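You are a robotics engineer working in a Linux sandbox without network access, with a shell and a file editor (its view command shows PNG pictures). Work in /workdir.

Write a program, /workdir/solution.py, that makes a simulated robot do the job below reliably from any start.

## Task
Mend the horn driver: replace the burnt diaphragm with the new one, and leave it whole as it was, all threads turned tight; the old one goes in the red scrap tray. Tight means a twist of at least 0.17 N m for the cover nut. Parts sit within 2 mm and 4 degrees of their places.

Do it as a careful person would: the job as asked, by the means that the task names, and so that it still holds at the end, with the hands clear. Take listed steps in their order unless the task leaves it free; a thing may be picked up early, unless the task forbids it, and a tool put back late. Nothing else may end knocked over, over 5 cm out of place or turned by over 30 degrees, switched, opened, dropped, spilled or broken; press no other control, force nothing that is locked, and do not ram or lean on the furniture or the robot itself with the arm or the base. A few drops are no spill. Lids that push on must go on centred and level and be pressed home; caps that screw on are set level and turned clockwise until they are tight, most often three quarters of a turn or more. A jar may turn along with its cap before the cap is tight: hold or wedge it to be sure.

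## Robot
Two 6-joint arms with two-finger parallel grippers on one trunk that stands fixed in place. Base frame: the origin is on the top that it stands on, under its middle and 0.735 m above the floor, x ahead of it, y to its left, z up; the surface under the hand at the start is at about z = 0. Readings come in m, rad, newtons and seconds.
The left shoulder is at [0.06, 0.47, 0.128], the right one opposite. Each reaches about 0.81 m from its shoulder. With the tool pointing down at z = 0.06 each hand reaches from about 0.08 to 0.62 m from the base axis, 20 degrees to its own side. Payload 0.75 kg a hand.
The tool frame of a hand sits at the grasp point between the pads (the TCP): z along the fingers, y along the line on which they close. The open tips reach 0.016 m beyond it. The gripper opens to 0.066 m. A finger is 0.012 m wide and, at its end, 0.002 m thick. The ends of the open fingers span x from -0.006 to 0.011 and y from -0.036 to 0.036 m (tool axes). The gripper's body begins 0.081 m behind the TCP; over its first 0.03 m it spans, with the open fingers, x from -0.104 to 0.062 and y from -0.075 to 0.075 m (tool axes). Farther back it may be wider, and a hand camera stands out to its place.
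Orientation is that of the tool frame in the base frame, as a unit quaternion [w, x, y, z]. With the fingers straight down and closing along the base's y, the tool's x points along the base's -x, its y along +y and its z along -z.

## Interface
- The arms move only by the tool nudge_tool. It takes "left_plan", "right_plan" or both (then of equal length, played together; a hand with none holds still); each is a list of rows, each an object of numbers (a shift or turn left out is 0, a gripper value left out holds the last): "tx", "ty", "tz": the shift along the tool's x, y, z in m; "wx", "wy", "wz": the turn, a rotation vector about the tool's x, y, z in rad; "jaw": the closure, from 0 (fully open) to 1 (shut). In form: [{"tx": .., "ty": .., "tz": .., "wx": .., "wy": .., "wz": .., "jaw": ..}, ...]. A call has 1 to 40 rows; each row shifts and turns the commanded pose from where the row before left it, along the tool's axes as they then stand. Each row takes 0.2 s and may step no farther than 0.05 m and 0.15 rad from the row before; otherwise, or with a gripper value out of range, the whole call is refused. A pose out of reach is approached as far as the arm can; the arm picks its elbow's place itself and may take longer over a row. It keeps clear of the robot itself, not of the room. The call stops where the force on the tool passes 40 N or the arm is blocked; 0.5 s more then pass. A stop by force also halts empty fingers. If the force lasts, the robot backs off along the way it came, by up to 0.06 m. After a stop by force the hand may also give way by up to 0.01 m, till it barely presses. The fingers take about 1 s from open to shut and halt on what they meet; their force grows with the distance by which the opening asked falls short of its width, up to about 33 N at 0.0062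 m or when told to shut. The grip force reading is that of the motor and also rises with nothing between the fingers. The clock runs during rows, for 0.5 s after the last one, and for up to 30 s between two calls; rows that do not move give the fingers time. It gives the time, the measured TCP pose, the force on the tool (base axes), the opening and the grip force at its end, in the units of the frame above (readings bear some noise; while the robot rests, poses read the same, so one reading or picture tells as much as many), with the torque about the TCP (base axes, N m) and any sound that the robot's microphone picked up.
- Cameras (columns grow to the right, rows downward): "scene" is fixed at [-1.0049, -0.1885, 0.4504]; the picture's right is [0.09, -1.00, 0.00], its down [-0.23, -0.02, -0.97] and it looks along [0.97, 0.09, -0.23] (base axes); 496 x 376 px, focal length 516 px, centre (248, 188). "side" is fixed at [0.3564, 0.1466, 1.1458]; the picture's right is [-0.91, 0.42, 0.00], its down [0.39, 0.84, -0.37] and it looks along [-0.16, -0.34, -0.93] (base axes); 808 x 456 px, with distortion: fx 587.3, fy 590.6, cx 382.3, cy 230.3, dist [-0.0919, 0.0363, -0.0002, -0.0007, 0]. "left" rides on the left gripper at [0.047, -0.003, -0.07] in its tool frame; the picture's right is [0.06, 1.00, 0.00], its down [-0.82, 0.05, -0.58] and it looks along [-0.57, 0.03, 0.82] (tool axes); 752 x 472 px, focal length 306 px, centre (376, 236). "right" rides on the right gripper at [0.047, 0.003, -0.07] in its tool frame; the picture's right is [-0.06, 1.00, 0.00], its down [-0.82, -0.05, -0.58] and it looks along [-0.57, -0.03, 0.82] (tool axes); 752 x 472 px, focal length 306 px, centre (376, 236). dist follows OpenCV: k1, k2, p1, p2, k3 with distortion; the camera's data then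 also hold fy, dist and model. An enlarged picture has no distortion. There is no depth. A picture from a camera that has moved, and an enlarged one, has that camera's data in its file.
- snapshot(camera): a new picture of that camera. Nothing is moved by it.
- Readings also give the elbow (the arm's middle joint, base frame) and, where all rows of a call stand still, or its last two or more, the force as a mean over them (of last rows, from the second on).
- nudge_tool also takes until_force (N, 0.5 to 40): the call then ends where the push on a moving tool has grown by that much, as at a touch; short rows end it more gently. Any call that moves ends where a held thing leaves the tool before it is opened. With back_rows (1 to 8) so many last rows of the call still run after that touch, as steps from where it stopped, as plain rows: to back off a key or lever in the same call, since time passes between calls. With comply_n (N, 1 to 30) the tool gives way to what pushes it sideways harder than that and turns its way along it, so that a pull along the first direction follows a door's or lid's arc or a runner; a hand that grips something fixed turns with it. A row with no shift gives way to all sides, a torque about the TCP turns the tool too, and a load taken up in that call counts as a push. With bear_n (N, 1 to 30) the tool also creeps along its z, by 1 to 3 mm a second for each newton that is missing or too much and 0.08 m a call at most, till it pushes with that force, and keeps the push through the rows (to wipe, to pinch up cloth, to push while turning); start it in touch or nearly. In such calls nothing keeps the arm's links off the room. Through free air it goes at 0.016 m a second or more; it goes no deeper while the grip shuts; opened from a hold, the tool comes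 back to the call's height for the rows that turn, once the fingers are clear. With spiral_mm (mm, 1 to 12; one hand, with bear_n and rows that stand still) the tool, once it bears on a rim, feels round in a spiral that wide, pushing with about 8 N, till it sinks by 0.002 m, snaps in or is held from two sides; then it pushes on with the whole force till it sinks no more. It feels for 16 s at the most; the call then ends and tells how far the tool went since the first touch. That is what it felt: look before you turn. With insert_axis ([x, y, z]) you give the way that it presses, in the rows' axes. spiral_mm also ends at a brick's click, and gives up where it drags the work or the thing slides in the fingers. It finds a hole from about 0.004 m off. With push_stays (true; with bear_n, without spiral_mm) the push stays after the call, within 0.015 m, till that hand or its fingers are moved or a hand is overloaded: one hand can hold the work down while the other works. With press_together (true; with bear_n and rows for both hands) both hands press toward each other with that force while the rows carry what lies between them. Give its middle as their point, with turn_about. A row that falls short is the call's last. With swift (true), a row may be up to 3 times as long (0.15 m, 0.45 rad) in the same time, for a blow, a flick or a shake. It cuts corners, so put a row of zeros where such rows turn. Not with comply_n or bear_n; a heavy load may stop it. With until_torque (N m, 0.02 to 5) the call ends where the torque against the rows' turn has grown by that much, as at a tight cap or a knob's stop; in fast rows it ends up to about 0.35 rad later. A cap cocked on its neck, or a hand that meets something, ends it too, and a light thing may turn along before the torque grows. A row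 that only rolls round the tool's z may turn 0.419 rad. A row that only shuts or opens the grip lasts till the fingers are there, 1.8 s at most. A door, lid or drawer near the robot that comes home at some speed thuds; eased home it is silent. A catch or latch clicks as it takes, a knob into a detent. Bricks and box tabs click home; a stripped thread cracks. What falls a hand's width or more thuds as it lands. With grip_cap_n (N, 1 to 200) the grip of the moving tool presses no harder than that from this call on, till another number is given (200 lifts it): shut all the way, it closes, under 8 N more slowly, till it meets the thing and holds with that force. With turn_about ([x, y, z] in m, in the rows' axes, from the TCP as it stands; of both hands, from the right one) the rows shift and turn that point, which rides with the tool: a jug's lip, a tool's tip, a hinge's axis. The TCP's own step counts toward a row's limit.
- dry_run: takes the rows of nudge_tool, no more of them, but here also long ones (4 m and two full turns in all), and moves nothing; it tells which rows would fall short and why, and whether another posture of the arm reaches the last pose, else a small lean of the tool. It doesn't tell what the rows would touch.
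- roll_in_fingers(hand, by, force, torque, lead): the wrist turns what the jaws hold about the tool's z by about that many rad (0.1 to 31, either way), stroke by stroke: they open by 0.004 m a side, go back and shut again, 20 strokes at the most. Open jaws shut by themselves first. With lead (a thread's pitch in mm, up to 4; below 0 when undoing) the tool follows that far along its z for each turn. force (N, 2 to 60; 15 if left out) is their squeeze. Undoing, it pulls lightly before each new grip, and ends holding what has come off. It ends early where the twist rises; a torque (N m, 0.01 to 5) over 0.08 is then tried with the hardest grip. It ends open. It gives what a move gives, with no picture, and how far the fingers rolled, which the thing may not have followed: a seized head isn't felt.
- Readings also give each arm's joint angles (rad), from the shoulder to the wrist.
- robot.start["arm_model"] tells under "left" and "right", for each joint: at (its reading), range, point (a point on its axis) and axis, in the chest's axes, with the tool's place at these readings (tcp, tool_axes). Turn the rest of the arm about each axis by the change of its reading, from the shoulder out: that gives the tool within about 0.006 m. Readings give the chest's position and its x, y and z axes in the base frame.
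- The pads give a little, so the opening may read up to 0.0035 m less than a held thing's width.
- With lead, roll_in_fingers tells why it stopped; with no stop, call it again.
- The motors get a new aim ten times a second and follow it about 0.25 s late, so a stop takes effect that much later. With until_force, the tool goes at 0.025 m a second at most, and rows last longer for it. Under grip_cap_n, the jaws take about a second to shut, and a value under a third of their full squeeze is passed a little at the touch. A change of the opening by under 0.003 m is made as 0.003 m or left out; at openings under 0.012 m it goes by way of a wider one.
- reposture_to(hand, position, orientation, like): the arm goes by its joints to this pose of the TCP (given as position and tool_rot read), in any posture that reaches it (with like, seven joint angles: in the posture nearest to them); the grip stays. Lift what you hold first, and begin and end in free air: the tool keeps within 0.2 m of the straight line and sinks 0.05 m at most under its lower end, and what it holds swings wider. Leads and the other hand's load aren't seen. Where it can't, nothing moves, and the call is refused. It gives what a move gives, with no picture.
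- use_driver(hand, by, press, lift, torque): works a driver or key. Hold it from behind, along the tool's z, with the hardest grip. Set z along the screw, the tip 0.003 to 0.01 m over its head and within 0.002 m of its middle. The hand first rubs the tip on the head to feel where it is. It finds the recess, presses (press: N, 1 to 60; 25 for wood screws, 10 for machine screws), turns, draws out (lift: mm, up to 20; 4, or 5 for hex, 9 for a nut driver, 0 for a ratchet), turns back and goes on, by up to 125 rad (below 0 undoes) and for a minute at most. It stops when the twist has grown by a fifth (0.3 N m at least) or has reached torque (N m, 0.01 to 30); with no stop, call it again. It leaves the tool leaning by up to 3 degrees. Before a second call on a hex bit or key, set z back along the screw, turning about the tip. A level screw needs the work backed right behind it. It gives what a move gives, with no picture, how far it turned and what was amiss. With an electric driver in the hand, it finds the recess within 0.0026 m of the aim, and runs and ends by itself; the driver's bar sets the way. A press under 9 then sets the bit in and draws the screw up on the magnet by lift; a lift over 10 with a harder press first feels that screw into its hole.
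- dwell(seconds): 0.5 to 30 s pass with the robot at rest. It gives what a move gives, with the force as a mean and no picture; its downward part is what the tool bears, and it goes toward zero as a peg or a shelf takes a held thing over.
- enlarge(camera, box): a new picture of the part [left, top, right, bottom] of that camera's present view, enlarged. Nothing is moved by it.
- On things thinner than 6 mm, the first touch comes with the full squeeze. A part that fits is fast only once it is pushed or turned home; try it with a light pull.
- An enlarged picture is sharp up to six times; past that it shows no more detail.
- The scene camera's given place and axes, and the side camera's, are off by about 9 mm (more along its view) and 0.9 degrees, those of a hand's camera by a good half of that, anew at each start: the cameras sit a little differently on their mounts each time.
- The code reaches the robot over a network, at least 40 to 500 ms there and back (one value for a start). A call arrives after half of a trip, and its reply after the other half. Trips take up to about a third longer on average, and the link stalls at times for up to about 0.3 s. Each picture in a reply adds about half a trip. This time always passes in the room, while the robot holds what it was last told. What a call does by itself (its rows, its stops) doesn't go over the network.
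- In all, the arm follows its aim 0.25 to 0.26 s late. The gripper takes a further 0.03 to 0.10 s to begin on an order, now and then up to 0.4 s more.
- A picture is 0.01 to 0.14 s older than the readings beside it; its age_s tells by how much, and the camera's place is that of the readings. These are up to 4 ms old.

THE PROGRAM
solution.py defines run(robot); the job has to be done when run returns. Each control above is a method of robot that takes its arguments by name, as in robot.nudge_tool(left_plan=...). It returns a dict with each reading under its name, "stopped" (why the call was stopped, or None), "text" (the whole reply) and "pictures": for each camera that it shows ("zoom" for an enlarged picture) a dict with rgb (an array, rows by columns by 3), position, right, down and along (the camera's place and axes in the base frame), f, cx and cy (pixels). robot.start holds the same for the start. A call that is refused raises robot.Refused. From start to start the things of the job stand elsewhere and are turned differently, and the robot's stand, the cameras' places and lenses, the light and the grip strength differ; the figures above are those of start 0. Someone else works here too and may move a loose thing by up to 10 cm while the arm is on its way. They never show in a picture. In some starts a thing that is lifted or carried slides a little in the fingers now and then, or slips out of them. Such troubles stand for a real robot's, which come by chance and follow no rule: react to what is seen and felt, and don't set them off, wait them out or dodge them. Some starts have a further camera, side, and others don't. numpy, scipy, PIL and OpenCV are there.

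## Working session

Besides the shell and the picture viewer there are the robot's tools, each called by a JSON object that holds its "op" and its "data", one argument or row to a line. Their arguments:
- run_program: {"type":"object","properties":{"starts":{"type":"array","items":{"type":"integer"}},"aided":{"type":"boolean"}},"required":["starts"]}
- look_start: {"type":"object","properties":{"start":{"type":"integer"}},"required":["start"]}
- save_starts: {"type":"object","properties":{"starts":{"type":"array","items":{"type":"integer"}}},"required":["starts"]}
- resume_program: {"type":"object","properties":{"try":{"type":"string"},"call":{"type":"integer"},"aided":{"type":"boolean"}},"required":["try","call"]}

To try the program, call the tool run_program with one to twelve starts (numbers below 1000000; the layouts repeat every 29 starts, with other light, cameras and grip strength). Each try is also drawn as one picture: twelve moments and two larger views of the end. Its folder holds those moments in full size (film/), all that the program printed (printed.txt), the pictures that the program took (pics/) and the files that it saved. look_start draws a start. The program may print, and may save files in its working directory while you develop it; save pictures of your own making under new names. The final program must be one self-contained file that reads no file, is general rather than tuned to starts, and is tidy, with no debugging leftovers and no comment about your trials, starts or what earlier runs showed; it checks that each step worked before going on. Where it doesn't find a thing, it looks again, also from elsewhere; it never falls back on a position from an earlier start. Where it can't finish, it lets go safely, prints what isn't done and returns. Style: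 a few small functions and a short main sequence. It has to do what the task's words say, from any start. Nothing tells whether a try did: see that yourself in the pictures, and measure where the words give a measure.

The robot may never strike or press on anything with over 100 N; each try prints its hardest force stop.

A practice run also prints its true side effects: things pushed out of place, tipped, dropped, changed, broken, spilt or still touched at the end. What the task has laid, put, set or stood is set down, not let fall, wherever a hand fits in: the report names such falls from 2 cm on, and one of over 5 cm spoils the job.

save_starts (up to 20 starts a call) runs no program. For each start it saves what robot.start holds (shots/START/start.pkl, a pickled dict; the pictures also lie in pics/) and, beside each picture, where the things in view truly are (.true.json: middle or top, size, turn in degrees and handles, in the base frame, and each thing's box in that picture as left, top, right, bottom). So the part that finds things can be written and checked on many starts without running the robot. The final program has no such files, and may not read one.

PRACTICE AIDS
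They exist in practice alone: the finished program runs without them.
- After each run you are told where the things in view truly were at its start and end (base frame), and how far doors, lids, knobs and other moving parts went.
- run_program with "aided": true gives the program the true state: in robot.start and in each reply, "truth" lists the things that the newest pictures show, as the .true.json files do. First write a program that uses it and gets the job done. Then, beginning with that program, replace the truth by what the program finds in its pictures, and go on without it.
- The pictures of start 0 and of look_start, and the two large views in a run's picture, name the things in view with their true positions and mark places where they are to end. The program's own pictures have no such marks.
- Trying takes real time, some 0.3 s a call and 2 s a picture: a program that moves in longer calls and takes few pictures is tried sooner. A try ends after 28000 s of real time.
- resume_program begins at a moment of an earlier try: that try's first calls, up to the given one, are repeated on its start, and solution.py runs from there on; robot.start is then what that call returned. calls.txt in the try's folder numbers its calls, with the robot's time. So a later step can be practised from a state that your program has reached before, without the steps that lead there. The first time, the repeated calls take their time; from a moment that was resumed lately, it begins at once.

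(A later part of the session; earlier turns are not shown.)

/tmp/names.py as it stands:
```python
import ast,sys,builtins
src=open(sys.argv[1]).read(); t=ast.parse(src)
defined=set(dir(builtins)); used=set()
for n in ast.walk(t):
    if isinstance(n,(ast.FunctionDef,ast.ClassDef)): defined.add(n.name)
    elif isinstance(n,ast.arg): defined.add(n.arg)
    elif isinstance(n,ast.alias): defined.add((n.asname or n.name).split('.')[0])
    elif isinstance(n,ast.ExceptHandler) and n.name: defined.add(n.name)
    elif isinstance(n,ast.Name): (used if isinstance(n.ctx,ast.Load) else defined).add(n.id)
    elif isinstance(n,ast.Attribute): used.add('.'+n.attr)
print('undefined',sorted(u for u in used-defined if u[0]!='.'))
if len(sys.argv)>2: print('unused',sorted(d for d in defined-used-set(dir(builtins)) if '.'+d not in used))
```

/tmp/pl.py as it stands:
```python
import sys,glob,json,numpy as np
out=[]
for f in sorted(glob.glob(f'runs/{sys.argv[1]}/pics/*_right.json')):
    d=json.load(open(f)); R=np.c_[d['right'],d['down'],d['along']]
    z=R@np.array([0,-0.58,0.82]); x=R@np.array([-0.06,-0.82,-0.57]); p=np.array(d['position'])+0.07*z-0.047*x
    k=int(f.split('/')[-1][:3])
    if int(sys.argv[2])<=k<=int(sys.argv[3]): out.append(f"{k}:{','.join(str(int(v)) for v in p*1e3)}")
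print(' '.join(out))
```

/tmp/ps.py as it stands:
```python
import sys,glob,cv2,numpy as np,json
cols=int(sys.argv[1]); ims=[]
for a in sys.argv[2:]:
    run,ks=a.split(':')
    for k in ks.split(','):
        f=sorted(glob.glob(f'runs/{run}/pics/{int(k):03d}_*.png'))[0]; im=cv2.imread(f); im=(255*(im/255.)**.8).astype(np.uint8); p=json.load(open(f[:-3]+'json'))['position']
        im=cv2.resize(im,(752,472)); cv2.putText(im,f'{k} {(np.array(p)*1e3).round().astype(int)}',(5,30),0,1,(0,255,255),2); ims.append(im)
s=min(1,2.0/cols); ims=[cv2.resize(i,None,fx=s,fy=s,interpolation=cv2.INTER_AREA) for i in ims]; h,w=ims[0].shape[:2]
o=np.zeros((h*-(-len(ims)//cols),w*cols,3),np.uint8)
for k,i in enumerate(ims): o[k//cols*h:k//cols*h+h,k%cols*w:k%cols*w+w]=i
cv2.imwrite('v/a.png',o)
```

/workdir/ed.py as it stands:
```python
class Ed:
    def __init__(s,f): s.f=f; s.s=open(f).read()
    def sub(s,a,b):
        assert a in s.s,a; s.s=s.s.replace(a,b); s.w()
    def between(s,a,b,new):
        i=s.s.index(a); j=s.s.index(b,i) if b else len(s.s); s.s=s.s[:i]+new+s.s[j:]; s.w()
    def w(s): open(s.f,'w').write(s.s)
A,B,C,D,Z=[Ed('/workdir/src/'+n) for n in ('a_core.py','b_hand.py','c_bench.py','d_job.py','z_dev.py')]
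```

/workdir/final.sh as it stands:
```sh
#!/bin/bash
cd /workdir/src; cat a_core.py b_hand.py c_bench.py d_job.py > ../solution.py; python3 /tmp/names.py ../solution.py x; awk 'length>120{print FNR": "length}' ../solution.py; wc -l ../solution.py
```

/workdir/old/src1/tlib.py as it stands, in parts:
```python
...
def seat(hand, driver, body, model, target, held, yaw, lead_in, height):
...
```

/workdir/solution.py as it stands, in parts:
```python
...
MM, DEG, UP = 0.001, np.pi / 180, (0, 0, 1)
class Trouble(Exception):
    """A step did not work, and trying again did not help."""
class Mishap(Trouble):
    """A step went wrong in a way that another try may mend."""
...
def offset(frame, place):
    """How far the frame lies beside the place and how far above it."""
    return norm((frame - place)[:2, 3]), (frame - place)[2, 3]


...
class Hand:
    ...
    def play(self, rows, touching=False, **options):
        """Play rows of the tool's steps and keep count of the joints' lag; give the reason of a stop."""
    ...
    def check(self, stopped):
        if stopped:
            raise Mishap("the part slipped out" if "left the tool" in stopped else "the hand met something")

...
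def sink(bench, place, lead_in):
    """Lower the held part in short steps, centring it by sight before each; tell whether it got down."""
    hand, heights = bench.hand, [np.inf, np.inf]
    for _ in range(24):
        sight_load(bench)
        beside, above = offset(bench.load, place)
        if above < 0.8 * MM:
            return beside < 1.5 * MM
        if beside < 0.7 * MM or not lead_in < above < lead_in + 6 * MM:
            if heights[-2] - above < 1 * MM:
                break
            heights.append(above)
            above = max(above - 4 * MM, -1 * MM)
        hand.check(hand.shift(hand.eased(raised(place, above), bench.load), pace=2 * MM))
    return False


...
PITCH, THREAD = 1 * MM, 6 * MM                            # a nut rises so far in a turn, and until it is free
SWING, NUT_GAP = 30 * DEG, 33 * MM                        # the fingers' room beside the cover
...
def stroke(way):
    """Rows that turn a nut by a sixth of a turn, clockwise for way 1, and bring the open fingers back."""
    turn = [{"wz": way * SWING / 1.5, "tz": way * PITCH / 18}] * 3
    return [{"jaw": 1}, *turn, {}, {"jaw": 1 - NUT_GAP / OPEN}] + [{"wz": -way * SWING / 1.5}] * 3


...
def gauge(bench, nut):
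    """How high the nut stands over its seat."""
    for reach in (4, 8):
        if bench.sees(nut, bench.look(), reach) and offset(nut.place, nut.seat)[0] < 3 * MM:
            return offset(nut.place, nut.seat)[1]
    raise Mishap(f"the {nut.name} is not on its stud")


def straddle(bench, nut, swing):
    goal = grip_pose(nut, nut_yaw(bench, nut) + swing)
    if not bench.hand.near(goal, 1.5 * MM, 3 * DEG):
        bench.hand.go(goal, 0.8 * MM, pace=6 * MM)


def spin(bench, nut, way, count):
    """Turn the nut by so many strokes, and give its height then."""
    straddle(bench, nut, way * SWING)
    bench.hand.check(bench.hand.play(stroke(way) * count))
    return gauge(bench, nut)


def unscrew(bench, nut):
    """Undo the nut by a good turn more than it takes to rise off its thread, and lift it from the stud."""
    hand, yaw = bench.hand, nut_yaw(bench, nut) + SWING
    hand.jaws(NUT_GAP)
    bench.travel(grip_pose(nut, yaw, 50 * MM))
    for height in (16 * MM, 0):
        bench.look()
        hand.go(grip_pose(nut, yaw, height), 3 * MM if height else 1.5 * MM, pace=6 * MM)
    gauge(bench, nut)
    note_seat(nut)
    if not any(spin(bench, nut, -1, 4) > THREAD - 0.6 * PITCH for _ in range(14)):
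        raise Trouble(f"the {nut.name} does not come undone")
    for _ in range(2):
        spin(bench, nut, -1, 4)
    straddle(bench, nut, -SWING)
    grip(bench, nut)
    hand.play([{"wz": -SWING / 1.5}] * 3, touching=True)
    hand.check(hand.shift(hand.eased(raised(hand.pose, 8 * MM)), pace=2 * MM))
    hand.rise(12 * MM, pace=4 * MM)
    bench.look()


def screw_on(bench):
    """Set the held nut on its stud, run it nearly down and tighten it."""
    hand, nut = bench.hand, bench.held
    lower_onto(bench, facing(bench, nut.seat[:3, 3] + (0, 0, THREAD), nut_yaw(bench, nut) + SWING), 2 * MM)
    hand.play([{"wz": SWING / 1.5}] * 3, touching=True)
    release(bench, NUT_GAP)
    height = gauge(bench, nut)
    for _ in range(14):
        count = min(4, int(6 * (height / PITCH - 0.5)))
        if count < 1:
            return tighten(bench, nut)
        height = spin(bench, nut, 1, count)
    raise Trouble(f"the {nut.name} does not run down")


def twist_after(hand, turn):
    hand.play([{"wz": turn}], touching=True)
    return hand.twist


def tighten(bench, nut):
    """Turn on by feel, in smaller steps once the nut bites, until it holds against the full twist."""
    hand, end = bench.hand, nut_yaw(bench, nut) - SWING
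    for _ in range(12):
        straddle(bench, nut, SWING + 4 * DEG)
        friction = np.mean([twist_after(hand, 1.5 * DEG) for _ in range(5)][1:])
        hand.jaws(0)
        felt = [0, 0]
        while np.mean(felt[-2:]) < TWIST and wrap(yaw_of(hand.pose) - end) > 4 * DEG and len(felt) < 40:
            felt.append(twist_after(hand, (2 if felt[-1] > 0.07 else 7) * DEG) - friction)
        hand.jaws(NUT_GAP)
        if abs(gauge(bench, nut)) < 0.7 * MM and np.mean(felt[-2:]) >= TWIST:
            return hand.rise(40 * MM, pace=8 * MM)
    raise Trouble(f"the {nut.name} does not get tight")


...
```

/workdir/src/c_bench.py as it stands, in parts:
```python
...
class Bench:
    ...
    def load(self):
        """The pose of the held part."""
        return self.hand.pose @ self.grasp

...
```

View /workdir/v/a.png

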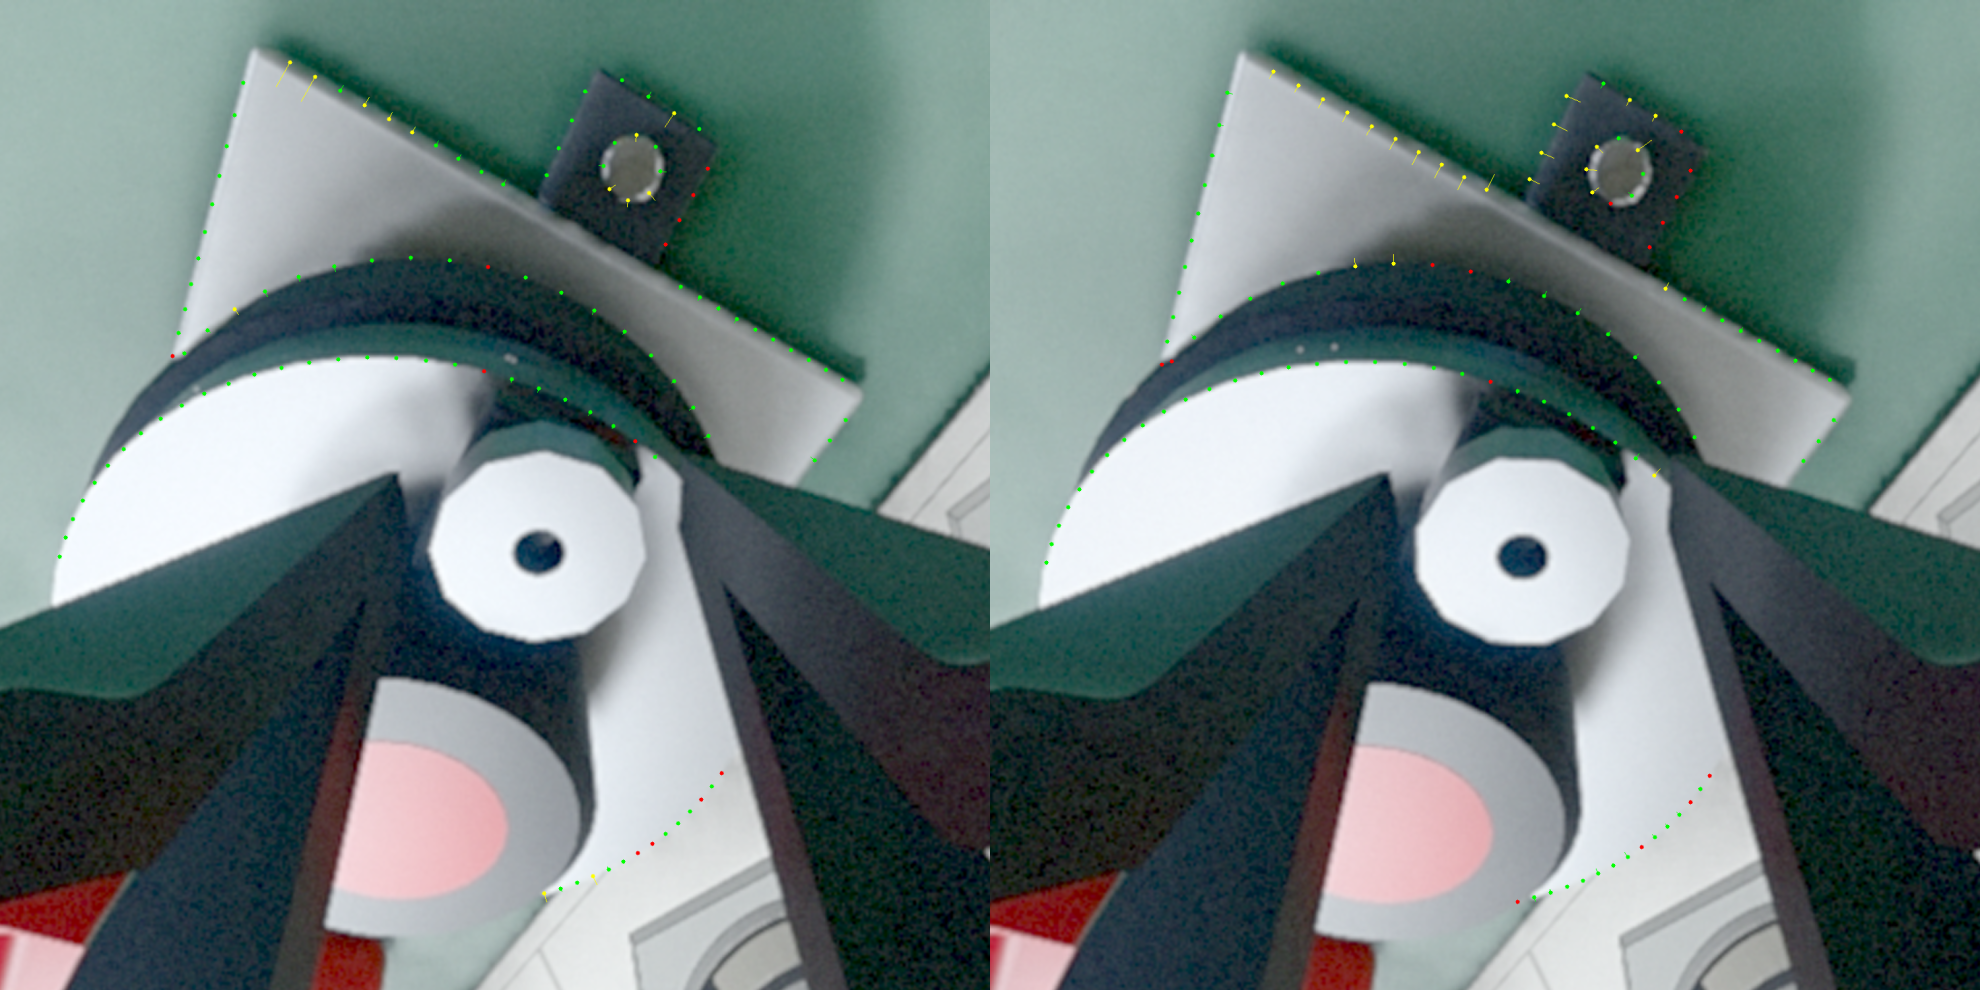

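```bash
cd /workdir && export OMP_NUM_THREADS=1 && cp -r src old/src7 && PYTHONPATH=. python3 - <<'E'
from ed import *
D.between("def spin(bench","def unscrew",'''def spin(bench, nut, way, count, height):
    """Turn the nut from this height by so many strokes; give its height then, as seen or as reckoned.

    The lower of the two is safe both ways: undoing goes on longer, and tightening by feel begins sooner.
    """
    straddle(bench, nut, way * SWING)
    bench.hand.check(bench.hand.play(stroke(way) * count))
    return min(gauge(bench, nut), height - way * count * PITCH / 6)


def run_up(bench, nut):
    """Undo the nut by a good turn more than it takes to rise off its thread."""
    height = offset(nut.place, nut.seat)[1]
    for _ in range(12):
        if height < THREAD - 0.6 * PITCH:
            height = spin(bench, nut, -1, 4, height)
    for _ in range(2):
        height = spin(bench, nut, -1, 4, height)
    if height < THREAD - 2 * MM:
        raise Mishap(f"the {nut.name} does not come undone")


def run_down(bench, nut):
    """Turn the nut from the top of its thread to about half a turn short of its seat."""
    height = min(gauge(bench, nut), THREAD - PITCH / 6)
    while height > PITCH * 2 / 3:
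        height = spin(bench, nut, 1, min(4, int(6 * height / PITCH) - 3), height)


''')
D.sub('''    """Undo the nut by a good turn more than it takes to rise off its thread, and lift it from the stud."""
''','''    """Undo the nut and lift it from its stud."""
''')
D.between("    if not any(spin(bench, nut, -1, 4)","    straddle(bench, nut, -SWING)\n    grip","    run_up(bench, nut)\n")
D.between("    height = gauge(bench, nut)\n    for _ in range(14):\n        count","def twist_after",'''    run_down(bench, nut)
    tighten(bench, nut)


''')
D.sub("""    for _ in range(12):
        straddle(bench, nut, SWING + 4 * DEG)""","""    for _ in range(24):
        straddle(bench, nut, SWING + 4 * DEG)""")
D.sub("abs(gauge(bench, nut)) < 0.7 * MM and","gauge(bench, nut) < 1.5 * MM and")
D.sub('raise Trouble(f"the {nut.name} does not get tight")','raise Mishap(f"the {nut.name} does not get tight")')
D.sub("""            if heights[-2] - above < 1 * MM:
                break
""","""            if heights[-2] - above < 1 * MM:
                return beside < 0.7 * MM and above < 1.5 * MM
""")
E
./final.sh; diff old/final_v2.py solution.py; python3 /tmp/pl.py 038_start1033 0 999 | fold -w 220 | head -8;  python3 /tmp/pl.py 038_start1034 0 999 | fold -w 220 | head -8
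```

```text
undefined []
unused ['_', '__init__', 'run']
1395 ../solution.py
1185c1185
<                 break
---
>                 return beside < 0.7 * MM and above < 1.5 * MM
1251,1252c1251,1255
< def spin(bench, nut, way, count):
<     """Turn the nut by so many strokes, and give its height then."""
---
> def spin(bench, nut, way, count, height):
>     """Turn the nut from this height by so many strokes; give its height then, as seen or as reckoned.
> 
>     The lower of the two is safe both ways: undoing goes on longer, and tightening by feel begins sooner.
>     """
1255c1258,1277
<     return gauge(bench, nut)
---
>     return min(gauge(bench, nut), height - way * count * PITCH / 6)
> 
> 
> def run_up(bench, nut):
>     """Undo the nut by a good turn more than it takes to rise off its thread."""
>     height = offset(nut.place, nut.seat)[1]
>     for _ in range(12):
>         if height < THREAD - 0.6 * PITCH:
>             height = spin(bench, nut, -1, 4, height)
>     for _ in range(2):
>         height = spin(bench, nut, -1, 4, height)
>     if height < THREAD - 2 * MM:
>         raise Mishap(f"the {nut.name} does not come undone")
> 
> 
> def run_down(bench, nut):
>     """Turn the nut from the top of its thread to about half a turn short of its seat."""
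>     height = min(gauge(bench, nut), THREAD - PITCH / 6)
>     while height > PITCH * 2 / 3:
>         height = spin(bench, nut, 1, min(4, int(6 * height / PITCH) - 3), height)
1259c1281
<     """Undo the nut by a good turn more than it takes to rise off its thread, and lift it from the stud."""
---
>     """Undo the nut and lift it from its stud."""
1268,1271c1290
<     if not any(spin(bench, nut, -1, 4) > THREAD - 0.6 * PITCH for _ in range(14)):
<         raise Trouble(f"the {nut.name} does not come undone")
<     for _ in range(2):
<         spin(bench, nut, -1, 4)
---
>     run_up(bench, nut)
1286,1292c1305,1306
<     height = gauge(bench, nut)
<     for _ in range(14):
<         count = min(4, int(6 * (height / PITCH - 0.5)))
<         if count < 1:
<             return tighten(bench, nut)
<         height = spin(bench, nut, 1, count)
<     raise Trouble(f"the {nut.name} does not run down")
---
>     run_down(bench, nut)
>     tighten(bench, nut)
1303c1317
<     for _ in range(12):
---
>     for _ in range(24):
1311c1325
<         if abs(gauge(bench, nut)) < 0.7 * MM and np.mean(felt[-2:]) >= TWIST:
---
>         if gauge(bench, nut) < 1.5 * MM and np.mean(felt[-2:]) >= TWIST:
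1313c1327
<     raise Trouble(f"the {nut.name} does not get tight")
---
>     raise Mishap(f"the {nut.name} does not get tight")
0:346,-440,324 5:131,-195,309 7:131,-195,309 12:138,-304,313 15:181,-161,315 19:174,-203,314 25:247,-201,312 31:283,-139,313 37:174,-82,313 41:138,-144,312 47:176,-108,139 50:178,-108,104 54:178,-108,88 61:182,-110,89 64
:182,-110,90 67:182,-110,90 70:181,-110,91 73:182,-111,92 80:181,-109,93 83:181,-109,95 89:182,-109,94 92:182,-109,95 95:182,-109,96 98:182,-109,97 103:180,-107,122 113:178,-1,52 119:174,-8,47 125:240,-176,139 128:242,-1
75,104 130:242,-176,89 135:239,-175,89 137:240,-174,91 140:240,-175,92 142:240,-175,93 146:239,-175,91 148:240,-175,92 151:240,-175,92 153:239,-175,93 156:240,-175,94 158:240,-175,95 161:239,-175,96 163:240,-175,98 172:2
45,-174,115 181:348,-168,51 186:349,-169,47 194:210,-143,129 196:209,-145,106 198:209,-145,88 201:209,-145,105 211:36,-192,63 215:35,-193,136 223:36,-197,65 229:37,-194,67 231:37,-192,45 236:38,-194,28 242:37,-193,48 248
:34,-192,54 253:31,-191,66 261:205,-145,116 263:211,-144,101 269:209,-144,81 276:209,-144,99 284:360,-302,99 287:362,-303,62 293:361,-303,63 304:112,-17,67 306:107,-19,51 308:104,-20,29 311:103,-21,44 321:213,-140,104 32
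3:214,-140,97 325:215,-139,95 327:215,-140,94 329:216,-141,90 331:216,-140,90 333:216,-139,86 344:221,-281,63 348:223,-280,32 351:223,-291,60 357:221,-280,68 359:218,-280,44 362:217,-281,28 365:217,-281,46 371:215,-138,1
06 373:212,-139,97 375:211,-140,90 378:211,-140,90 380:211,-141,84 382:212,-139,81 385:213,-137,103 393:40,-185,70 395:34,-188,45 400:35,-187,28 404:37,-186,46 411:211,-140,117 413:211,-140,109 415:212,-140,105 417:212,-
141,105 419:213,-141,105 421:213,-141,105 423:213,-141,101 425:213,-140,96 427:213,-140,93 429:212,-140,89 432:212,-140,112 440:181,0,62 444:178,-4,38 450:178,-2,24 454:178,-4,38 459:179,-109,116 461:178,-109,108 463:178
0:329,-488,338 5:130,-196,310 7:130,-196,310 12:140,-317,313 16:198,-172,315 20:182,-211,314 26:253,-206,316 32:287,-142,314 38:175,-87,312 42:141,-152,313 48:181,-118,137 51:182,-115,101 55:184,-114,89 63:184,-117,89 68
:186,-117,90 71:187,-117,91 74:186,-117,92 77:187,-117,93 84:187,-116,92 87:186,-116,93 90:186,-116,93 93:186,-116,94 96:186,-117,95 99:187,-117,97 108:183,-109,120 118:144,-26,52 124:142,-33,53 131:244,-183,141 133:245,
-180,106 135:245,-180,89 142:243,-180,89 144:243,-180,89 147:243,-180,90 149:243,-181,91 152:244,-180,92 157:243,-180,94 163:243,-179,93 166:243,-179,94 168:243,-179,95 171:244,-179,96 173:243,-179,97 178:248,-178,123 18
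6:236,-280,55 191:229,-281,58 198:213,-147,128 201:213,-149,104 205:212,-150,89 208:212,-150,106 216:-66,-222,55 222:-65,-221,63 230:213,-150,120 232:213,-149,99 237:212,-150,82 241:212,-148,104 249:362,-316,98 252:362,-
303,65 257:360,-305,63 268:14,-136,68 270:17,-143,47 273:16,-144,30 277:16,-143,48 284:215,-145,104 287:215,-145,95 289:215,-145,91 291:215,-146,91 293:214,-146,91 295:214,-146,86 297:215,-146,81 300:214,-146,105 309:-65
,-225,65 312:-66,-224,45 318:-63,-222,27 325:-62,-221,46 331:-62,-221,124 338:-76,-237,66 340:-73,-238,45 344:-74,-235,28 348:-72,-236,46 354:212,-152,114 356:212,-150,106 358:212,-151,106 360:212,-150,102 362:212,-150,1
02 364:213,-151,103 366:213,-151,99 368:214,-151,95 370:214,-151,91 372:214,-150,88 375:217,-151,109 385:146,-31,65 387:145,-33,43 392:145,-33,21 398:146,-33,43 404:181,-111,116 407:182,-114,104 409:182,-114,100 411:182,
-114,100 413:183,-114,100 415:183,-115,96 417:183,-115,94 420:186,-116,93 423:185,-114,98 430:184,-112,95 434:183,-113,95 436:183,-113,95 441:183,-114,92 443:183,-113,90 445:184,-113,89 447:184,-114,87 470:186,-116,91 48
```

```bash
cd /workdir && export OMP_NUM_THREADS=1 && PYTHONPATH=. python3 - <<'E'
from ed import *
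D.sub("""    while height > PITCH * 2 / 3:
        height = spin(bench, nut, 1, min(4, int(6 * height / PITCH) - 3), height)""","""    while height > 0.6 * PITCH:
        height = spin(bench, nut, 1, min(4, round(6 * height / PITCH) - 3), height)""")
E
./final.sh; python3 -c "
import numpy as np; print(type(round(np.float64(3.7))))"; python3 /tmp/pl.py 038_start1032 240 360 | fold -w 220; python3 /tmp/ps.py 4 038_start1033:201,211,215,223,311,331,333,344 038_start1034:318,325,331,338
```

```text
undefined []
unused ['_', '__init__', 'run']
1395 ../solution.py
<class 'int'>
245:365,-306,96 248:362,-303,60 253:360,-303,62 264:109,-37,62 266:107,-37,40 271:103,-36,26 274:102,-37,45 286:140,-38,55 289:140,-35,26 292:141,-48,46 298:138,-33,67 300:138,-34,43 304:139,-33,26 307:139,-34,42 315:215
,-138,100 317:215,-137,95 319:215,-138,91 321:214,-139,90 323:215,-139,91 325:214,-138,87 327:214,-138,87 329:215,-138,82 331:215,-137,80 334:215,-135,105 344:2,-192,64 346:2,-192,42 350:2,-192,25 353:1,-191,44 359:213,-
137,114
```

View /workdir/v/a.png

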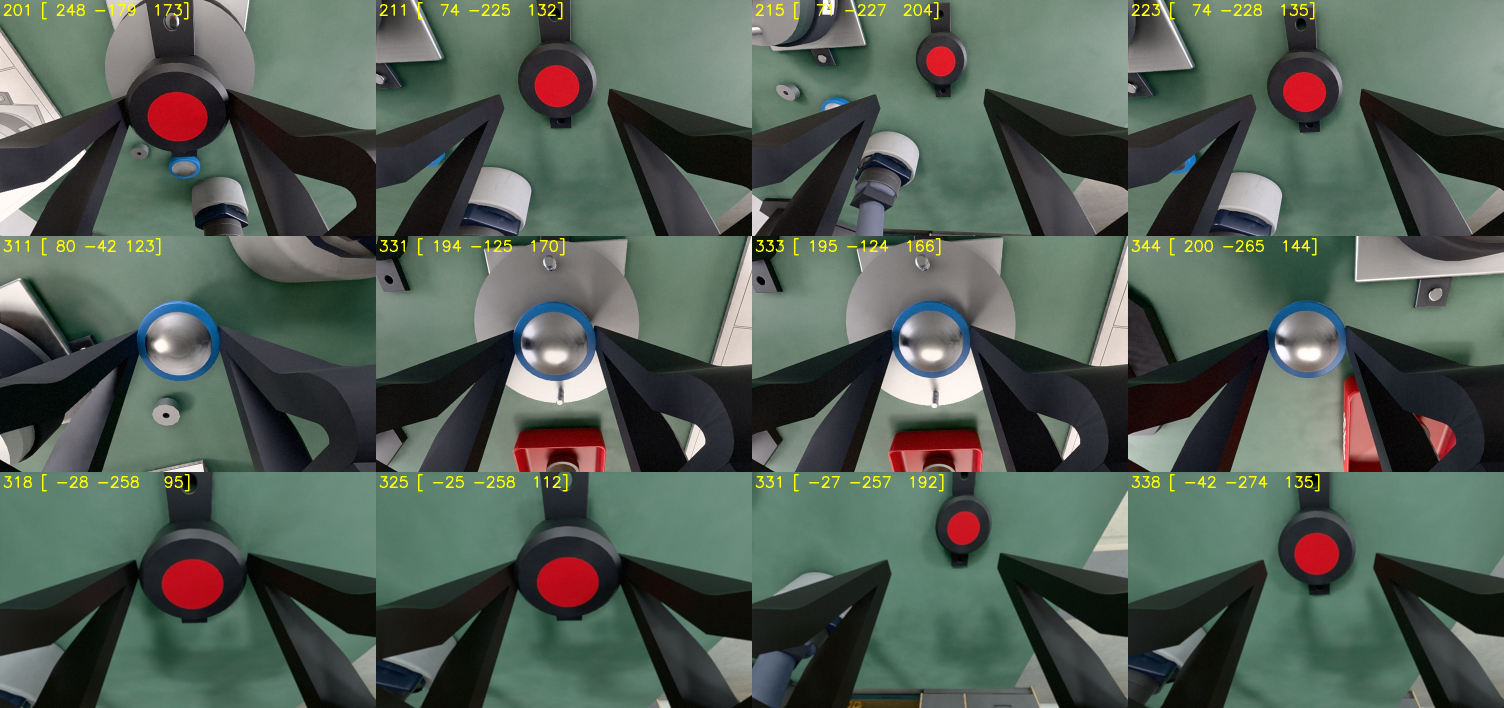

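```bash
cd /workdir && cp solution.py old/final_v3.py
```

```text
(no output)
```

{"op": "run_program", "data": {
  "starts": [1026,1036,1037,1038,1039,1040,1041,1042,1043,1044,1045,1046]
}}

```text
start 1026: the program ran to its end; ended at 1158 s after 721 calls; force stops 0; side effects: none; picture: runs/039_start1026/film.png
truly, at the start (base frame, m): new diaphragm middle [0.109, -0.049, 0.011], turned -87.0 degrees; back cover middle [0.216, -0.145, 0.073], turned -45.0 degrees; cover nut middle [0.185, -0.114, 0.072], turned -45.0 degrees; cover nut middle [0.247, -0.176, 0.072], turned -45.0 degrees; red scrap tray top [0.364, -0.308, 0.004], turned -45.0 degrees; red scrap tray middle [0.364, -0.308, 0.015], turned -45.0 degrees; leaflet middle [0.378, -0.054, 0.133], turned -44.0 degrees
truly, at the end (base frame, m): new diaphragm middle [0.216, -0.145, 0.064], turned -110.0 degrees; back cover middle [0.216, -0.145, 0.073], turned -45.0 degrees; cover nut middle [0.185, -0.114, 0.072], turned 169.0 degrees; cover nut middle [0.247, -0.176, 0.072], turned -142.0 degrees; burnt diaphragm middle [0.357, -0.315, 0.015], turned -136.0 degrees; red scrap tray top [0.364, -0.308, 0.004], turned -45.0 degrees; leaflet middle [0.378, -0.054, 0.133], turned -44.0 degrees; red scrap tray middle [0.364, -0.308, 0.015], turned -45.0 degrees
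The driver is mended.

start 1036: the program ran to its end; ended at 1109 s after 722 calls; force stops 0; side effects: none; picture: runs/039_start1036/film.png
truly, at the start (base frame, m): new diaphragm middle [0.118, -0.049, 0.011], turned -25.0 degrees; back cover middle [0.216, -0.145, 0.073], turned -45.0 degrees; cover nut middle [0.185, -0.114, 0.072], turned -45.0 degrees; cover nut middle [0.247, -0.176, 0.072], turned -45.0 degrees; red scrap tray top [0.364, -0.308, 0.004], turned -45.0 degrees; red scrap tray middle [0.364, -0.308, 0.015], turned -45.0 degrees
truly, at the end (base frame, m): new diaphragm middle [0.216, -0.145, 0.064], turned -146.0 degrees; back cover middle [0.217, -0.145, 0.073], turned -45.0 degrees; cover nut middle [0.185, -0.114, 0.072], turned 10.0 degrees; cover nut middle [0.247, -0.176, 0.072], turned -144.0 degrees; burnt diaphragm middle [0.363, -0.305, 0.015], turned -133.0 degrees; red scrap tray top [0.364, -0.308, 0.004], turned -45.0 degrees; leaflet middle [0.393, -0.018, 0.133], turned -30.0 degrees; red scrap tray middle [0.364, -0.308, 0.015], turned -45.0 degrees
The driver is mended.

start 1037: the program ran to its end; ended at 1230 s after 740 calls; force stops 0; side effects: none; picture: runs/039_start1037/film.png
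truly, at the start (base frame, m): new diaphragm middle [0.038, -0.184, 0.011], turned 132.0 degrees; back cover middle [0.145, -0.074, 0.073], turned -45.0 degrees; cover nut middle [0.114, -0.043, 0.072], turned -45.0 degrees; cover nut middle [0.176, -0.105, 0.072], turned -45.0 degrees; red scrap tray top [0.293, -0.237, 0.004], turned -45.0 degrees; red scrap tray middle [0.293, -0.237, 0.015], turned -45.0 degrees; leaflet middle [0.38, -0.002, 0.133], turned -57.0 degrees
truly, at the end (base frame, m): new diaphragm middle [0.145, -0.073, 0.064], turned 49.0 degrees; back cover middle [0.145, -0.074, 0.073], turned -45.0 degrees; cover nut middle [0.114, -0.043, 0.072], turned 8.0 degrees; cover nut middle [0.176, -0.105, 0.072], turned -173.0 degrees; burnt diaphragm middle [0.293, -0.238, 0.015], turned -136.0 degrees; red scrap tray top [0.294, -0.237, 0.004], turned -45.0 degrees; leaflet middle [0.38, -0.002, 0.133], turned -57.0 degrees; red scrap tray middle [0.294, -0.237, 0.015], turned -45.0 degrees
The driver is mended.

start 1038: the program ran to its end; ended at 1238 s after 680 calls; force stops 0; side effects: none; picture: runs/039_start1038/film.png
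truly, at the start (base frame, m): new diaphragm middle [0.059, -0.182, 0.011], turned -81.0 degrees; back cover middle [0.145, -0.074, 0.073], turned -45.0 degrees; cover nut middle [0.114, -0.043, 0.072], turned -45.0 degrees; cover nut middle [0.176, -0.105, 0.072], turned -45.0 degrees; red scrap tray top [0.293, -0.237, 0.004], turned -45.0 degrees; red scrap tray middle [0.293, -0.237, 0.015], turned -45.0 degrees
truly, at the end (base frame, m): new diaphragm middle [0.145, -0.074, 0.064], turned -172.0 degrees; back cover middle [0.145, -0.073, 0.073], turned -45.0 degrees; cover nut middle [0.114, -0.043, 0.072], turned -172.0 degrees; cover nut middle [0.176, -0.105, 0.072], turned -143.0 degrees; burnt diaphragm middle [0.295, -0.233, 0.015], turned -135.0 degrees; red scrap tray top [0.294, -0.236, 0.004], turned -45.0 degrees; red scrap tray middle [0.294, -0.236, 0.015], turned -45.0 degrees; leaflet middle [0.405, 0.039, 0.133], turned -50.0 degrees
The driver is mended.

start 1039: the program ran to its end; ended at 1111 s after 695 calls; force stops 0; side effects: none; picture: runs/039_start1039/film.png
truly, at the start (base frame, m): new diaphragm middle [0.043, -0.188, 0.011], turned 131.0 degrees; back cover middle [0.145, -0.074, 0.073], turned -45.0 degrees; cover nut middle [0.114, -0.043, 0.072], turned -45.0 degrees; cover nut middle [0.176, -0.105, 0.072], turned -45.0 degrees; red scrap tray top [0.293, -0.237, 0.004], turned -45.0 degrees; red scrap tray middle [0.293, -0.237, 0.015], turned -45.0 degrees; leaflet middle [0.323, 0.072, 0.133], turned -43.0 degrees
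truly, at the end (base frame, m): new diaphragm middle [0.145, -0.074, 0.064], turned 42.0 degrees; back cover middle [0.145, -0.075, 0.073], turned -45.0 degrees; cover nut middle [0.114, -0.043, 0.072], turned 11.0 degrees; cover nut middle [0.176, -0.105, 0.072], turned -143.0 degrees; burnt diaphragm middle [0.292, -0.238, 0.015], turned -135.0 degrees; red scrap tray top [0.293, -0.237, 0.004], turned -45.0 degrees; leaflet middle [0.323, 0.072, 0.133], turned -43.0 degrees; red scrap tray middle [0.293, -0.237, 0.015], turned -45.0 degrees
The driver is mended.

start 1040: the program ran to its end; ended at 1118 s after 679 calls; force stops 0; side effects: none; picture: runs/039_start1040/film.png
truly, at the start (base frame, m): new diaphragm middle [0.023, -0.178, 0.011], turned 91.0 degrees; back cover middle [0.145, -0.074, 0.073], turned -45.0 degrees; cover nut middle [0.114, -0.043, 0.072], turned -45.0 degrees; cover nut middle [0.176, -0.105, 0.072], turned -45.0 degrees; red scrap tray top [0.293, -0.237, 0.004], turned -45.0 degrees; red scrap tray middle [0.293, -0.237, 0.015], turned -45.0 degrees; leaflet middle [0.196, 0.153, 0.133], turned -33.0 degrees
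truly, at the end (base frame, m): new diaphragm middle [0.145, -0.074, 0.064], turned 1.0 degrees; back cover middle [0.145, -0.074, 0.073], turned -45.0 degrees; cover nut middle [0.114, -0.043, 0.072], turned -171.0 degrees; cover nut middle [0.176, -0.105, 0.072], turned -142.0 degrees; burnt diaphragm middle [0.292, -0.237, 0.015], turned -135.0 degrees; red scrap tray top [0.293, -0.237, 0.004], turned -45.0 degrees; red scrap tray middle [0.293, -0.237, 0.015], turned -45.0 degrees; leaflet middle [0.196, 0.153, 0.133], turned -33.0 degrees
The driver is mended.

start 1041: the program ran to its end; ended at 1140 s after 690 calls; force stops 0; side effects: none; picture: runs/039_start1041/film.png
truly, at the start (base frame, m): new diaphragm middle [0.357, -0.153, 0.011], turned 130.0 degrees; back cover middle [0.216, -0.145, 0.073], turned -45.0 degrees; cover nut middle [0.185, -0.114, 0.072], turned -45.0 degrees; cover nut middle [0.247, -0.176, 0.072], turned -45.0 degrees; red scrap tray top [0.364, -0.308, 0.004], turned -45.0 degrees; red scrap tray middle [0.364, -0.308, 0.015], turned -45.0 degrees
truly, at the end (base frame, m): new diaphragm middle [0.216, -0.144, 0.064], turned 177.0 degrees; back cover middle [0.216, -0.145, 0.073], turned -45.0 degrees; cover nut middle [0.185, -0.114, 0.072], turned 75.0 degrees; cover nut middle [0.247, -0.176, 0.072], turned -104.0 degrees; burnt diaphragm middle [0.371, -0.302, 0.015], turned -134.0 degrees; red scrap tray top [0.364, -0.308, 0.004], turned -45.0 degrees; red scrap tray middle [0.364, -0.308, 0.015], turned -45.0 degrees; leaflet middle [0.4, 0.039, 0.133], turned -47.0 degrees
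The driver is mended.

start 1042: the program ran to its end; ended at 1113 s after 663 calls; force stops 0; side effects: none; picture: runs/039_start1042/film.png
truly, at the start (base frame, m): new diaphragm middle [0.078, -0.175, 0.011], turned -63.0 degrees; back cover middle [0.216, -0.145, 0.073], turned -45.0 degrees; cover nut middle [0.185, -0.114, 0.072], turned -45.0 degrees; cover nut middle [0.247, -0.176, 0.072], turned -45.0 degrees; red scrap tray top [0.364, -0.308, 0.004], turned -45.0 degrees; red scrap tray middle [0.364, -0.308, 0.015], turned -45.0 degrees; leaflet middle [0.323, 0.056, 0.133], turned -61.0 degrees
truly, at the end (base frame, m): new diaphragm middle [0.216, -0.145, 0.064], turned -153.0 degrees; back cover middle [0.216, -0.145, 0.073], turned -45.0 degrees; cover nut middle [0.185, -0.114, 0.072], turned -172.0 degrees; cover nut middle [0.247, -0.176, 0.072], turned -147.0 degrees; burnt diaphragm middle [0.365, -0.306, 0.015], turned -135.0 degrees; red scrap tray top [0.364, -0.308, 0.004], turned -45.0 degrees; red scrap tray middle [0.364, -0.308, 0.015], turned -45.0 degrees; leaflet middle [0.323, 0.056, 0.133], turned -61.0 degrees
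The driver is mended.

start 1043: the program ran to its end; ended at 1143 s after 711 calls; force stops 0; side effects: none; picture: runs/039_start1043/film.png
truly, at the start (base frame, m): new diaphragm middle [0.071, -0.238, 0.011], turned -2.0 degrees; back cover middle [0.145, -0.074, 0.073], turned -45.0 degrees; cover nut middle [0.114, -0.043, 0.072], turned -45.0 degrees; cover nut middle [0.176, -0.105, 0.072], turned -45.0 degrees; red scrap tray top [0.293, -0.237, 0.004], turned -45.0 degrees; red scrap tray middle [0.293, -0.237, 0.015], turned -45.0 degrees
truly, at the end (base frame, m): new diaphragm middle [0.145, -0.074, 0.064], turned -125.0 degrees; back cover middle [0.145, -0.074, 0.073], turned -45.0 degrees; cover nut middle [0.114, -0.043, 0.072], turned -150.0 degrees; cover nut middle [0.176, -0.105, 0.072], turned -142.0 degrees; burnt diaphragm middle [0.293, -0.236, 0.015], turned -135.0 degrees; red scrap tray top [0.294, -0.237, 0.004], turned -45.0 degrees; red scrap tray middle [0.294, -0.237, 0.015], turned -45.0 degrees; leaflet middle [0.399, 0.01, 0.133], turned -44.0 degrees
the part slipped out
The driver is mended.

start 1044: the program ran to its end; ended at 1154 s after 777 calls; force stops 0; side effects: none; picture: runs/039_start1044/film.png
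truly, at the start (base frame, m): new diaphragm middle [0.043, -0.093, 0.011], turned -90.0 degrees; back cover middle [0.216, -0.145, 0.073], turned -45.0 degrees; cover nut middle [0.185, -0.114, 0.072], turned -45.0 degrees; cover nut middle [0.247, -0.176, 0.072], turned -45.0 degrees; red scrap tray top [0.364, -0.308, 0.004], turned -45.0 degrees; red scrap tray middle [0.364, -0.308, 0.015], turned -45.0 degrees
truly, at the end (base frame, m): new diaphragm middle [0.216, -0.145, 0.064], turned -106.0 degrees; back cover middle [0.216, -0.145, 0.073], turned -44.0 degrees; cover nut middle [0.185, -0.114, 0.072], turned 11.0 degrees; cover nut middle [0.247, -0.176, 0.072], turned -144.0 degrees; burnt diaphragm middle [0.365, -0.304, 0.015], turned -135.0 degrees; red scrap tray top [0.364, -0.307, 0.004], turned -45.0 degrees; leaflet middle [0.405, 0.004, 0.133], turned -39.0 degrees; red scrap tray middle [0.364, -0.307, 0.015], turned -45.0 degrees
the new diaphragm sits askew in the fingers
The driver is mended.

start 1045: the program ran to its end; ended at 1004 s after 641 calls; force stops 0; side effects: none; picture: runs/039_start1045/film.png
truly, at the start (base frame, m): new diaphragm middle [0.077, -0.173, 0.011], turned 44.0 degrees; back cover middle [0.216, -0.145, 0.073], turned -45.0 degrees; cover nut middle [0.185, -0.114, 0.072], turned -45.0 degrees; cover nut middle [0.247, -0.176, 0.072], turned -45.0 degrees; red scrap tray top [0.364, -0.308, 0.004], turned -45.0 degrees; red scrap tray middle [0.364, -0.308, 0.015], turned -45.0 degrees; leaflet middle [0.411, -0.016, 0.133], turned -53.0 degrees
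truly, at the end (base frame, m): new diaphragm middle [0.216, -0.144, 0.064], turned -48.0 degrees; back cover middle [0.216, -0.145, 0.073], turned -45.0 degrees; cover nut middle [0.185, -0.114, 0.072], turned 11.0 degrees; cover nut middle [0.247, -0.176, 0.072], turned -147.0 degrees; burnt diaphragm middle [0.366, -0.307, 0.015], turned -135.0 degrees; red scrap tray top [0.365, -0.307, 0.004], turned -45.0 degrees; leaflet middle [0.411, -0.016, 0.133], turned -53.0 degrees; red scrap tray middle [0.365, -0.307, 0.015], turned -45.0 degrees
The driver is mended.

start 1046: the program ran to its end; ended at 1041 s after 694 calls; force stops 0; side effects: none; picture: runs/039_start1046/film.png
truly, at the start (base frame, m): new diaphragm middle [0.096, -0.213, 0.011], turned 26.0 degrees; back cover middle [0.145, -0.074, 0.073], turned -45.0 degrees; cover nut middle [0.114, -0.043, 0.072], turned -45.0 degrees; cover nut middle [0.176, -0.105, 0.072], turned -45.0 degrees; red scrap tray top [0.293, -0.237, 0.004], turned -45.0 degrees; red scrap tray middle [0.293, -0.237, 0.015], turned -45.0 degrees
truly, at the end (base frame, m): new diaphragm middle [0.145, -0.074, 0.064], turned -61.0 degrees; back cover middle [0.145, -0.075, 0.073], turned -45.0 degrees; cover nut middle [0.114, -0.043, 0.072], turned 38.0 degrees; cover nut middle [0.176, -0.105, 0.072], turned -168.0 degrees; burnt diaphragm middle [0.292, -0.243, 0.015], turned -136.0 degrees; red scrap tray top [0.294, -0.237, 0.004], turned -45.0 degrees; leaflet middle [0.363, 0.055, 0.133], turned -49.0 degrees; red scrap tray middle [0.294, -0.237, 0.015], turned -45.0 degrees
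The driver is mended.
```

```bash
cd /workdir && export OMP_NUM_THREADS=1 && cat > /tmp/tw2.py <<'E'
import pickle,sys,numpy as np
from scipy.spatial.transform import Rotation as R
for run,a,b in (('024_start107',419,449),('024_start206',423,453),('024_start207',406,435)):
    L=pickle.load(open(f'runs/{run}/log.pkl','rb')); print(run); out=[]
    for k in range(a+4,b):
        n,kw,r=L[k]
        if n!='nudge_tool' and n!='snapshot': continue
        p=kw.get('right_plan',[{}]); t=[x for x in r.get('truth',[]) if x['name']=='cover nut' and np.linalg.norm(np.subtract(x['centre'],r['right_position'])[:2])<.02]
        out.append(f"{'pic' if n=='snapshot' else 'J%.1f'%p[0]['jaw'] if 'jaw' in p[0] else 'w' if len(p)==1 else 'mv'} q{np.degrees(r['right_joint angles'][6]):.1f} T{r['right_ft_torque'][2]:.2f} n{t[0]['yaw'] if t else None}")
    print(' | '.join(out))
print(L[k][2]['truth'][0])
E
python3 /tmp/tw2.py | fold -w 230
```

```text
024_start107Traceback (most recent call last):
  File "/tmp/tw2.py", line 8, in <module>
    p=kw.get('right_plan',[{}]); t=[x for x in r.get('truth',[]) if x['name']=='cover nut' and np.linalg.norm(np.subtract(x['centre'],r['right_position'])[:2])<.02]
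                                                                                                                                      ~^^^^^^^^^^^^^^^^^^
KeyError: 'right_position'
```

```bash
cd /workdir && export OMP_NUM_THREADS=1 && cat > /tmp/tw2.py <<'E'
import pickle,sys,numpy as np
for run,a,b in (('024_start107',419,449),('024_start206',423,453),('024_start207',406,435)):
    L=pickle.load(open(f'runs/{run}/log.pkl','rb')); print(run); out=[]
    for k in range(a-3,b):
        n,kw,r=L[k]
        if n=='nudge_tool': pos=r['right_position']
        elif n!='snapshot': continue
        if k==a-3 and n!='nudge_tool': pos=L[k-1][2]['right_position']
        t=[x for x in r.get('truth') or [] if x['name']=='cover nut' and np.linalg.norm(np.subtract(x['centre'],pos)[:2])<.02]; y=f" nut={t[0]['yaw']}" if t else ''
        if n=='snapshot': out.append('PIC'+y); continue
        p=kw['right_plan']
        out.append(f"{'J%.1f'%p[0]['jaw'] if 'jaw' in p[0] else 'w' if len(p)==1 else 'mv'} q{np.degrees(r['right_joint angles'][6]):.1f} T{r['right_ft_torque'][2]:.2f}{y}")
    print(' | '.join(out))
E
python3 /tmp/tw2.py | fold -w 230
```

```text
024_start107
J0.5 q157.1 T0.00 nut=-37.0 | PIC nut=-37.0 | mv q92.2 T0.01 nut=-37.0 | w q93.1 T0.02 nut=-37.0 | w q94.6 T0.02 nut=-37.0 | w q95.9 T-0.02 nut=-37.0 | w q97.9 T0.00 nut=-37.0 | w q99.3 T0.00 nut=-37.0 | J1.0 q99.4 T-0.01 nut=-38.
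0 | w q105.5 T0.07 nut=-44.0 | w q112.8 T0.06 nut=-52.0 | w q119.6 T0.06 nut=-59.0 | w q126.3 T0.12 nut=-65.0 | w q128.1 T0.12 nut=-67.0 | w q130.2 T0.14 nut=-69.0 | w q132.0 T0.17 nut=-71.0 | w q133.8 T0.20 nut=-73.0 | w q135.8 T
0.23 nut=-75.0 | w q137.5 T0.28 nut=-77.0 | w q139.2 T0.25 nut=-78.0 | J0.5 q141.1 T-0.05 nut=-78.0 | PIC nut=-78.0 | mv q91.6 T0.03 nut=-78.0 | w q92.8 T-0.03 nut=-78.0 | w q94.2 T0.00 nut=-78.0 | w q95.8 T-0.02 nut=-78.0 | w q97
.3 T-0.02 nut=-78.0 | w q98.7 T0.02 nut=-78.0 | J1.0 q98.8 T0.04 nut=-78.0 | w q103.4 T0.36 nut=-83.0 | w q105.3 T0.43 nut=-85.0 | J0.5 q108.2 T0.03 nut=-85.0 | PIC nut=-85.0
024_start206
mv q83.8 T-0.04 nut=58.0 | mv q83.8 T0.01 nut=58.0 | mv q83.8 T-0.03 nut=58.0 | w q85.2 T0.01 nut=58.0 | w q86.4 T0.02 nut=58.0 | w q88.2 T0.03 nut=58.0 | w q89.6 T-0.01 nut=58.0 | w q91.0 T0.01 nut=58.0 | J1.0 q91.2 T0.04 nut=54.
0 | w q97.5 T0.05 nut=48.0 | w q104.7 T0.10 nut=41.0 | w q106.8 T0.07 nut=38.0 | w q113.6 T0.08 nut=32.0 | w q120.1 T0.07 nut=25.0 | w q126.7 T0.17 nut=18.0 | w q128.8 T0.21 nut=16.0 | w q130.5 T0.26 nut=14.0 | w q132.2 T0.27 nut=
13.0 | w q134.2 T0.28 nut=11.0 | J0.5 q136.1 T0.00 nut=11.0 | PIC nut=11.0 | mv q83.5 T0.02 nut=11.0 | mv q83.5 T-0.02 nut=11.0 | w q85.0 T0.00 nut=11.0 | w q86.8 T-0.01 nut=11.0 | w q88.1 T0.00 nut=11.0 | w q89.7 T-0.02 nut=11.0 
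| w q91.0 T0.02 nut=11.0 | J1.0 q91.3 T0.05 nut=10.0 | w q95.8 T0.40 nut=6.0 | w q97.4 T0.37 nut=5.0 | J0.5 q100.1 T0.03 nut=4.0 | PIC nut=4.0
024_start207
J0.5 q156.7 T0.02 nut=-166.0 | PIC nut=-166.0 | mv q93.6 T0.00 nut=-166.0 | w q94.4 T0.02 nut=-166.0 | w q95.9 T0.04 nut=-166.0 | w q97.3 T0.02 nut=-166.0 | w q98.7 T0.05 nut=-166.0 | w q100.5 T0.05 nut=-166.0 | J1.0 q100.4 T0.05 
nut=-167.0 | w q107.3 T0.09 nut=-174.0 | w q114.0 T0.10 nut=180.0 | w q120.2 T0.21 nut=173.0 | w q122.1 T0.21 nut=172.0 | w q124.1 T0.25 nut=170.0 | w q125.9 T0.31 nut=168.0 | w q127.5 T0.31 nut=166.0 | J0.5 q129.4 T0.04 nut=166.0
 | PIC nut=166.0 | mv q93.6 T0.00 nut=166.0 | mv q93.7 T-0.01 nut=166.0 | w q95.3 T-0.03 nut=166.0 | w q96.7 T0.03 nut=166.0 | w q97.9 T0.02 nut=166.0 | w q99.8 T0.01 nut=166.0 | w q100.9 T0.02 nut=166.0 | J1.0 q101.6 T0.02 nut=16
6.0 | w q107.9 T0.05 nut=166.0 | w q115.1 T0.08 nut=166.0 | w q120.4 T0.27 nut=166.0 | w q122.2 T0.32 nut=165.0 | J0.5 q124.5 T0.02 nut=165.0 | PIC nut=165.0
```

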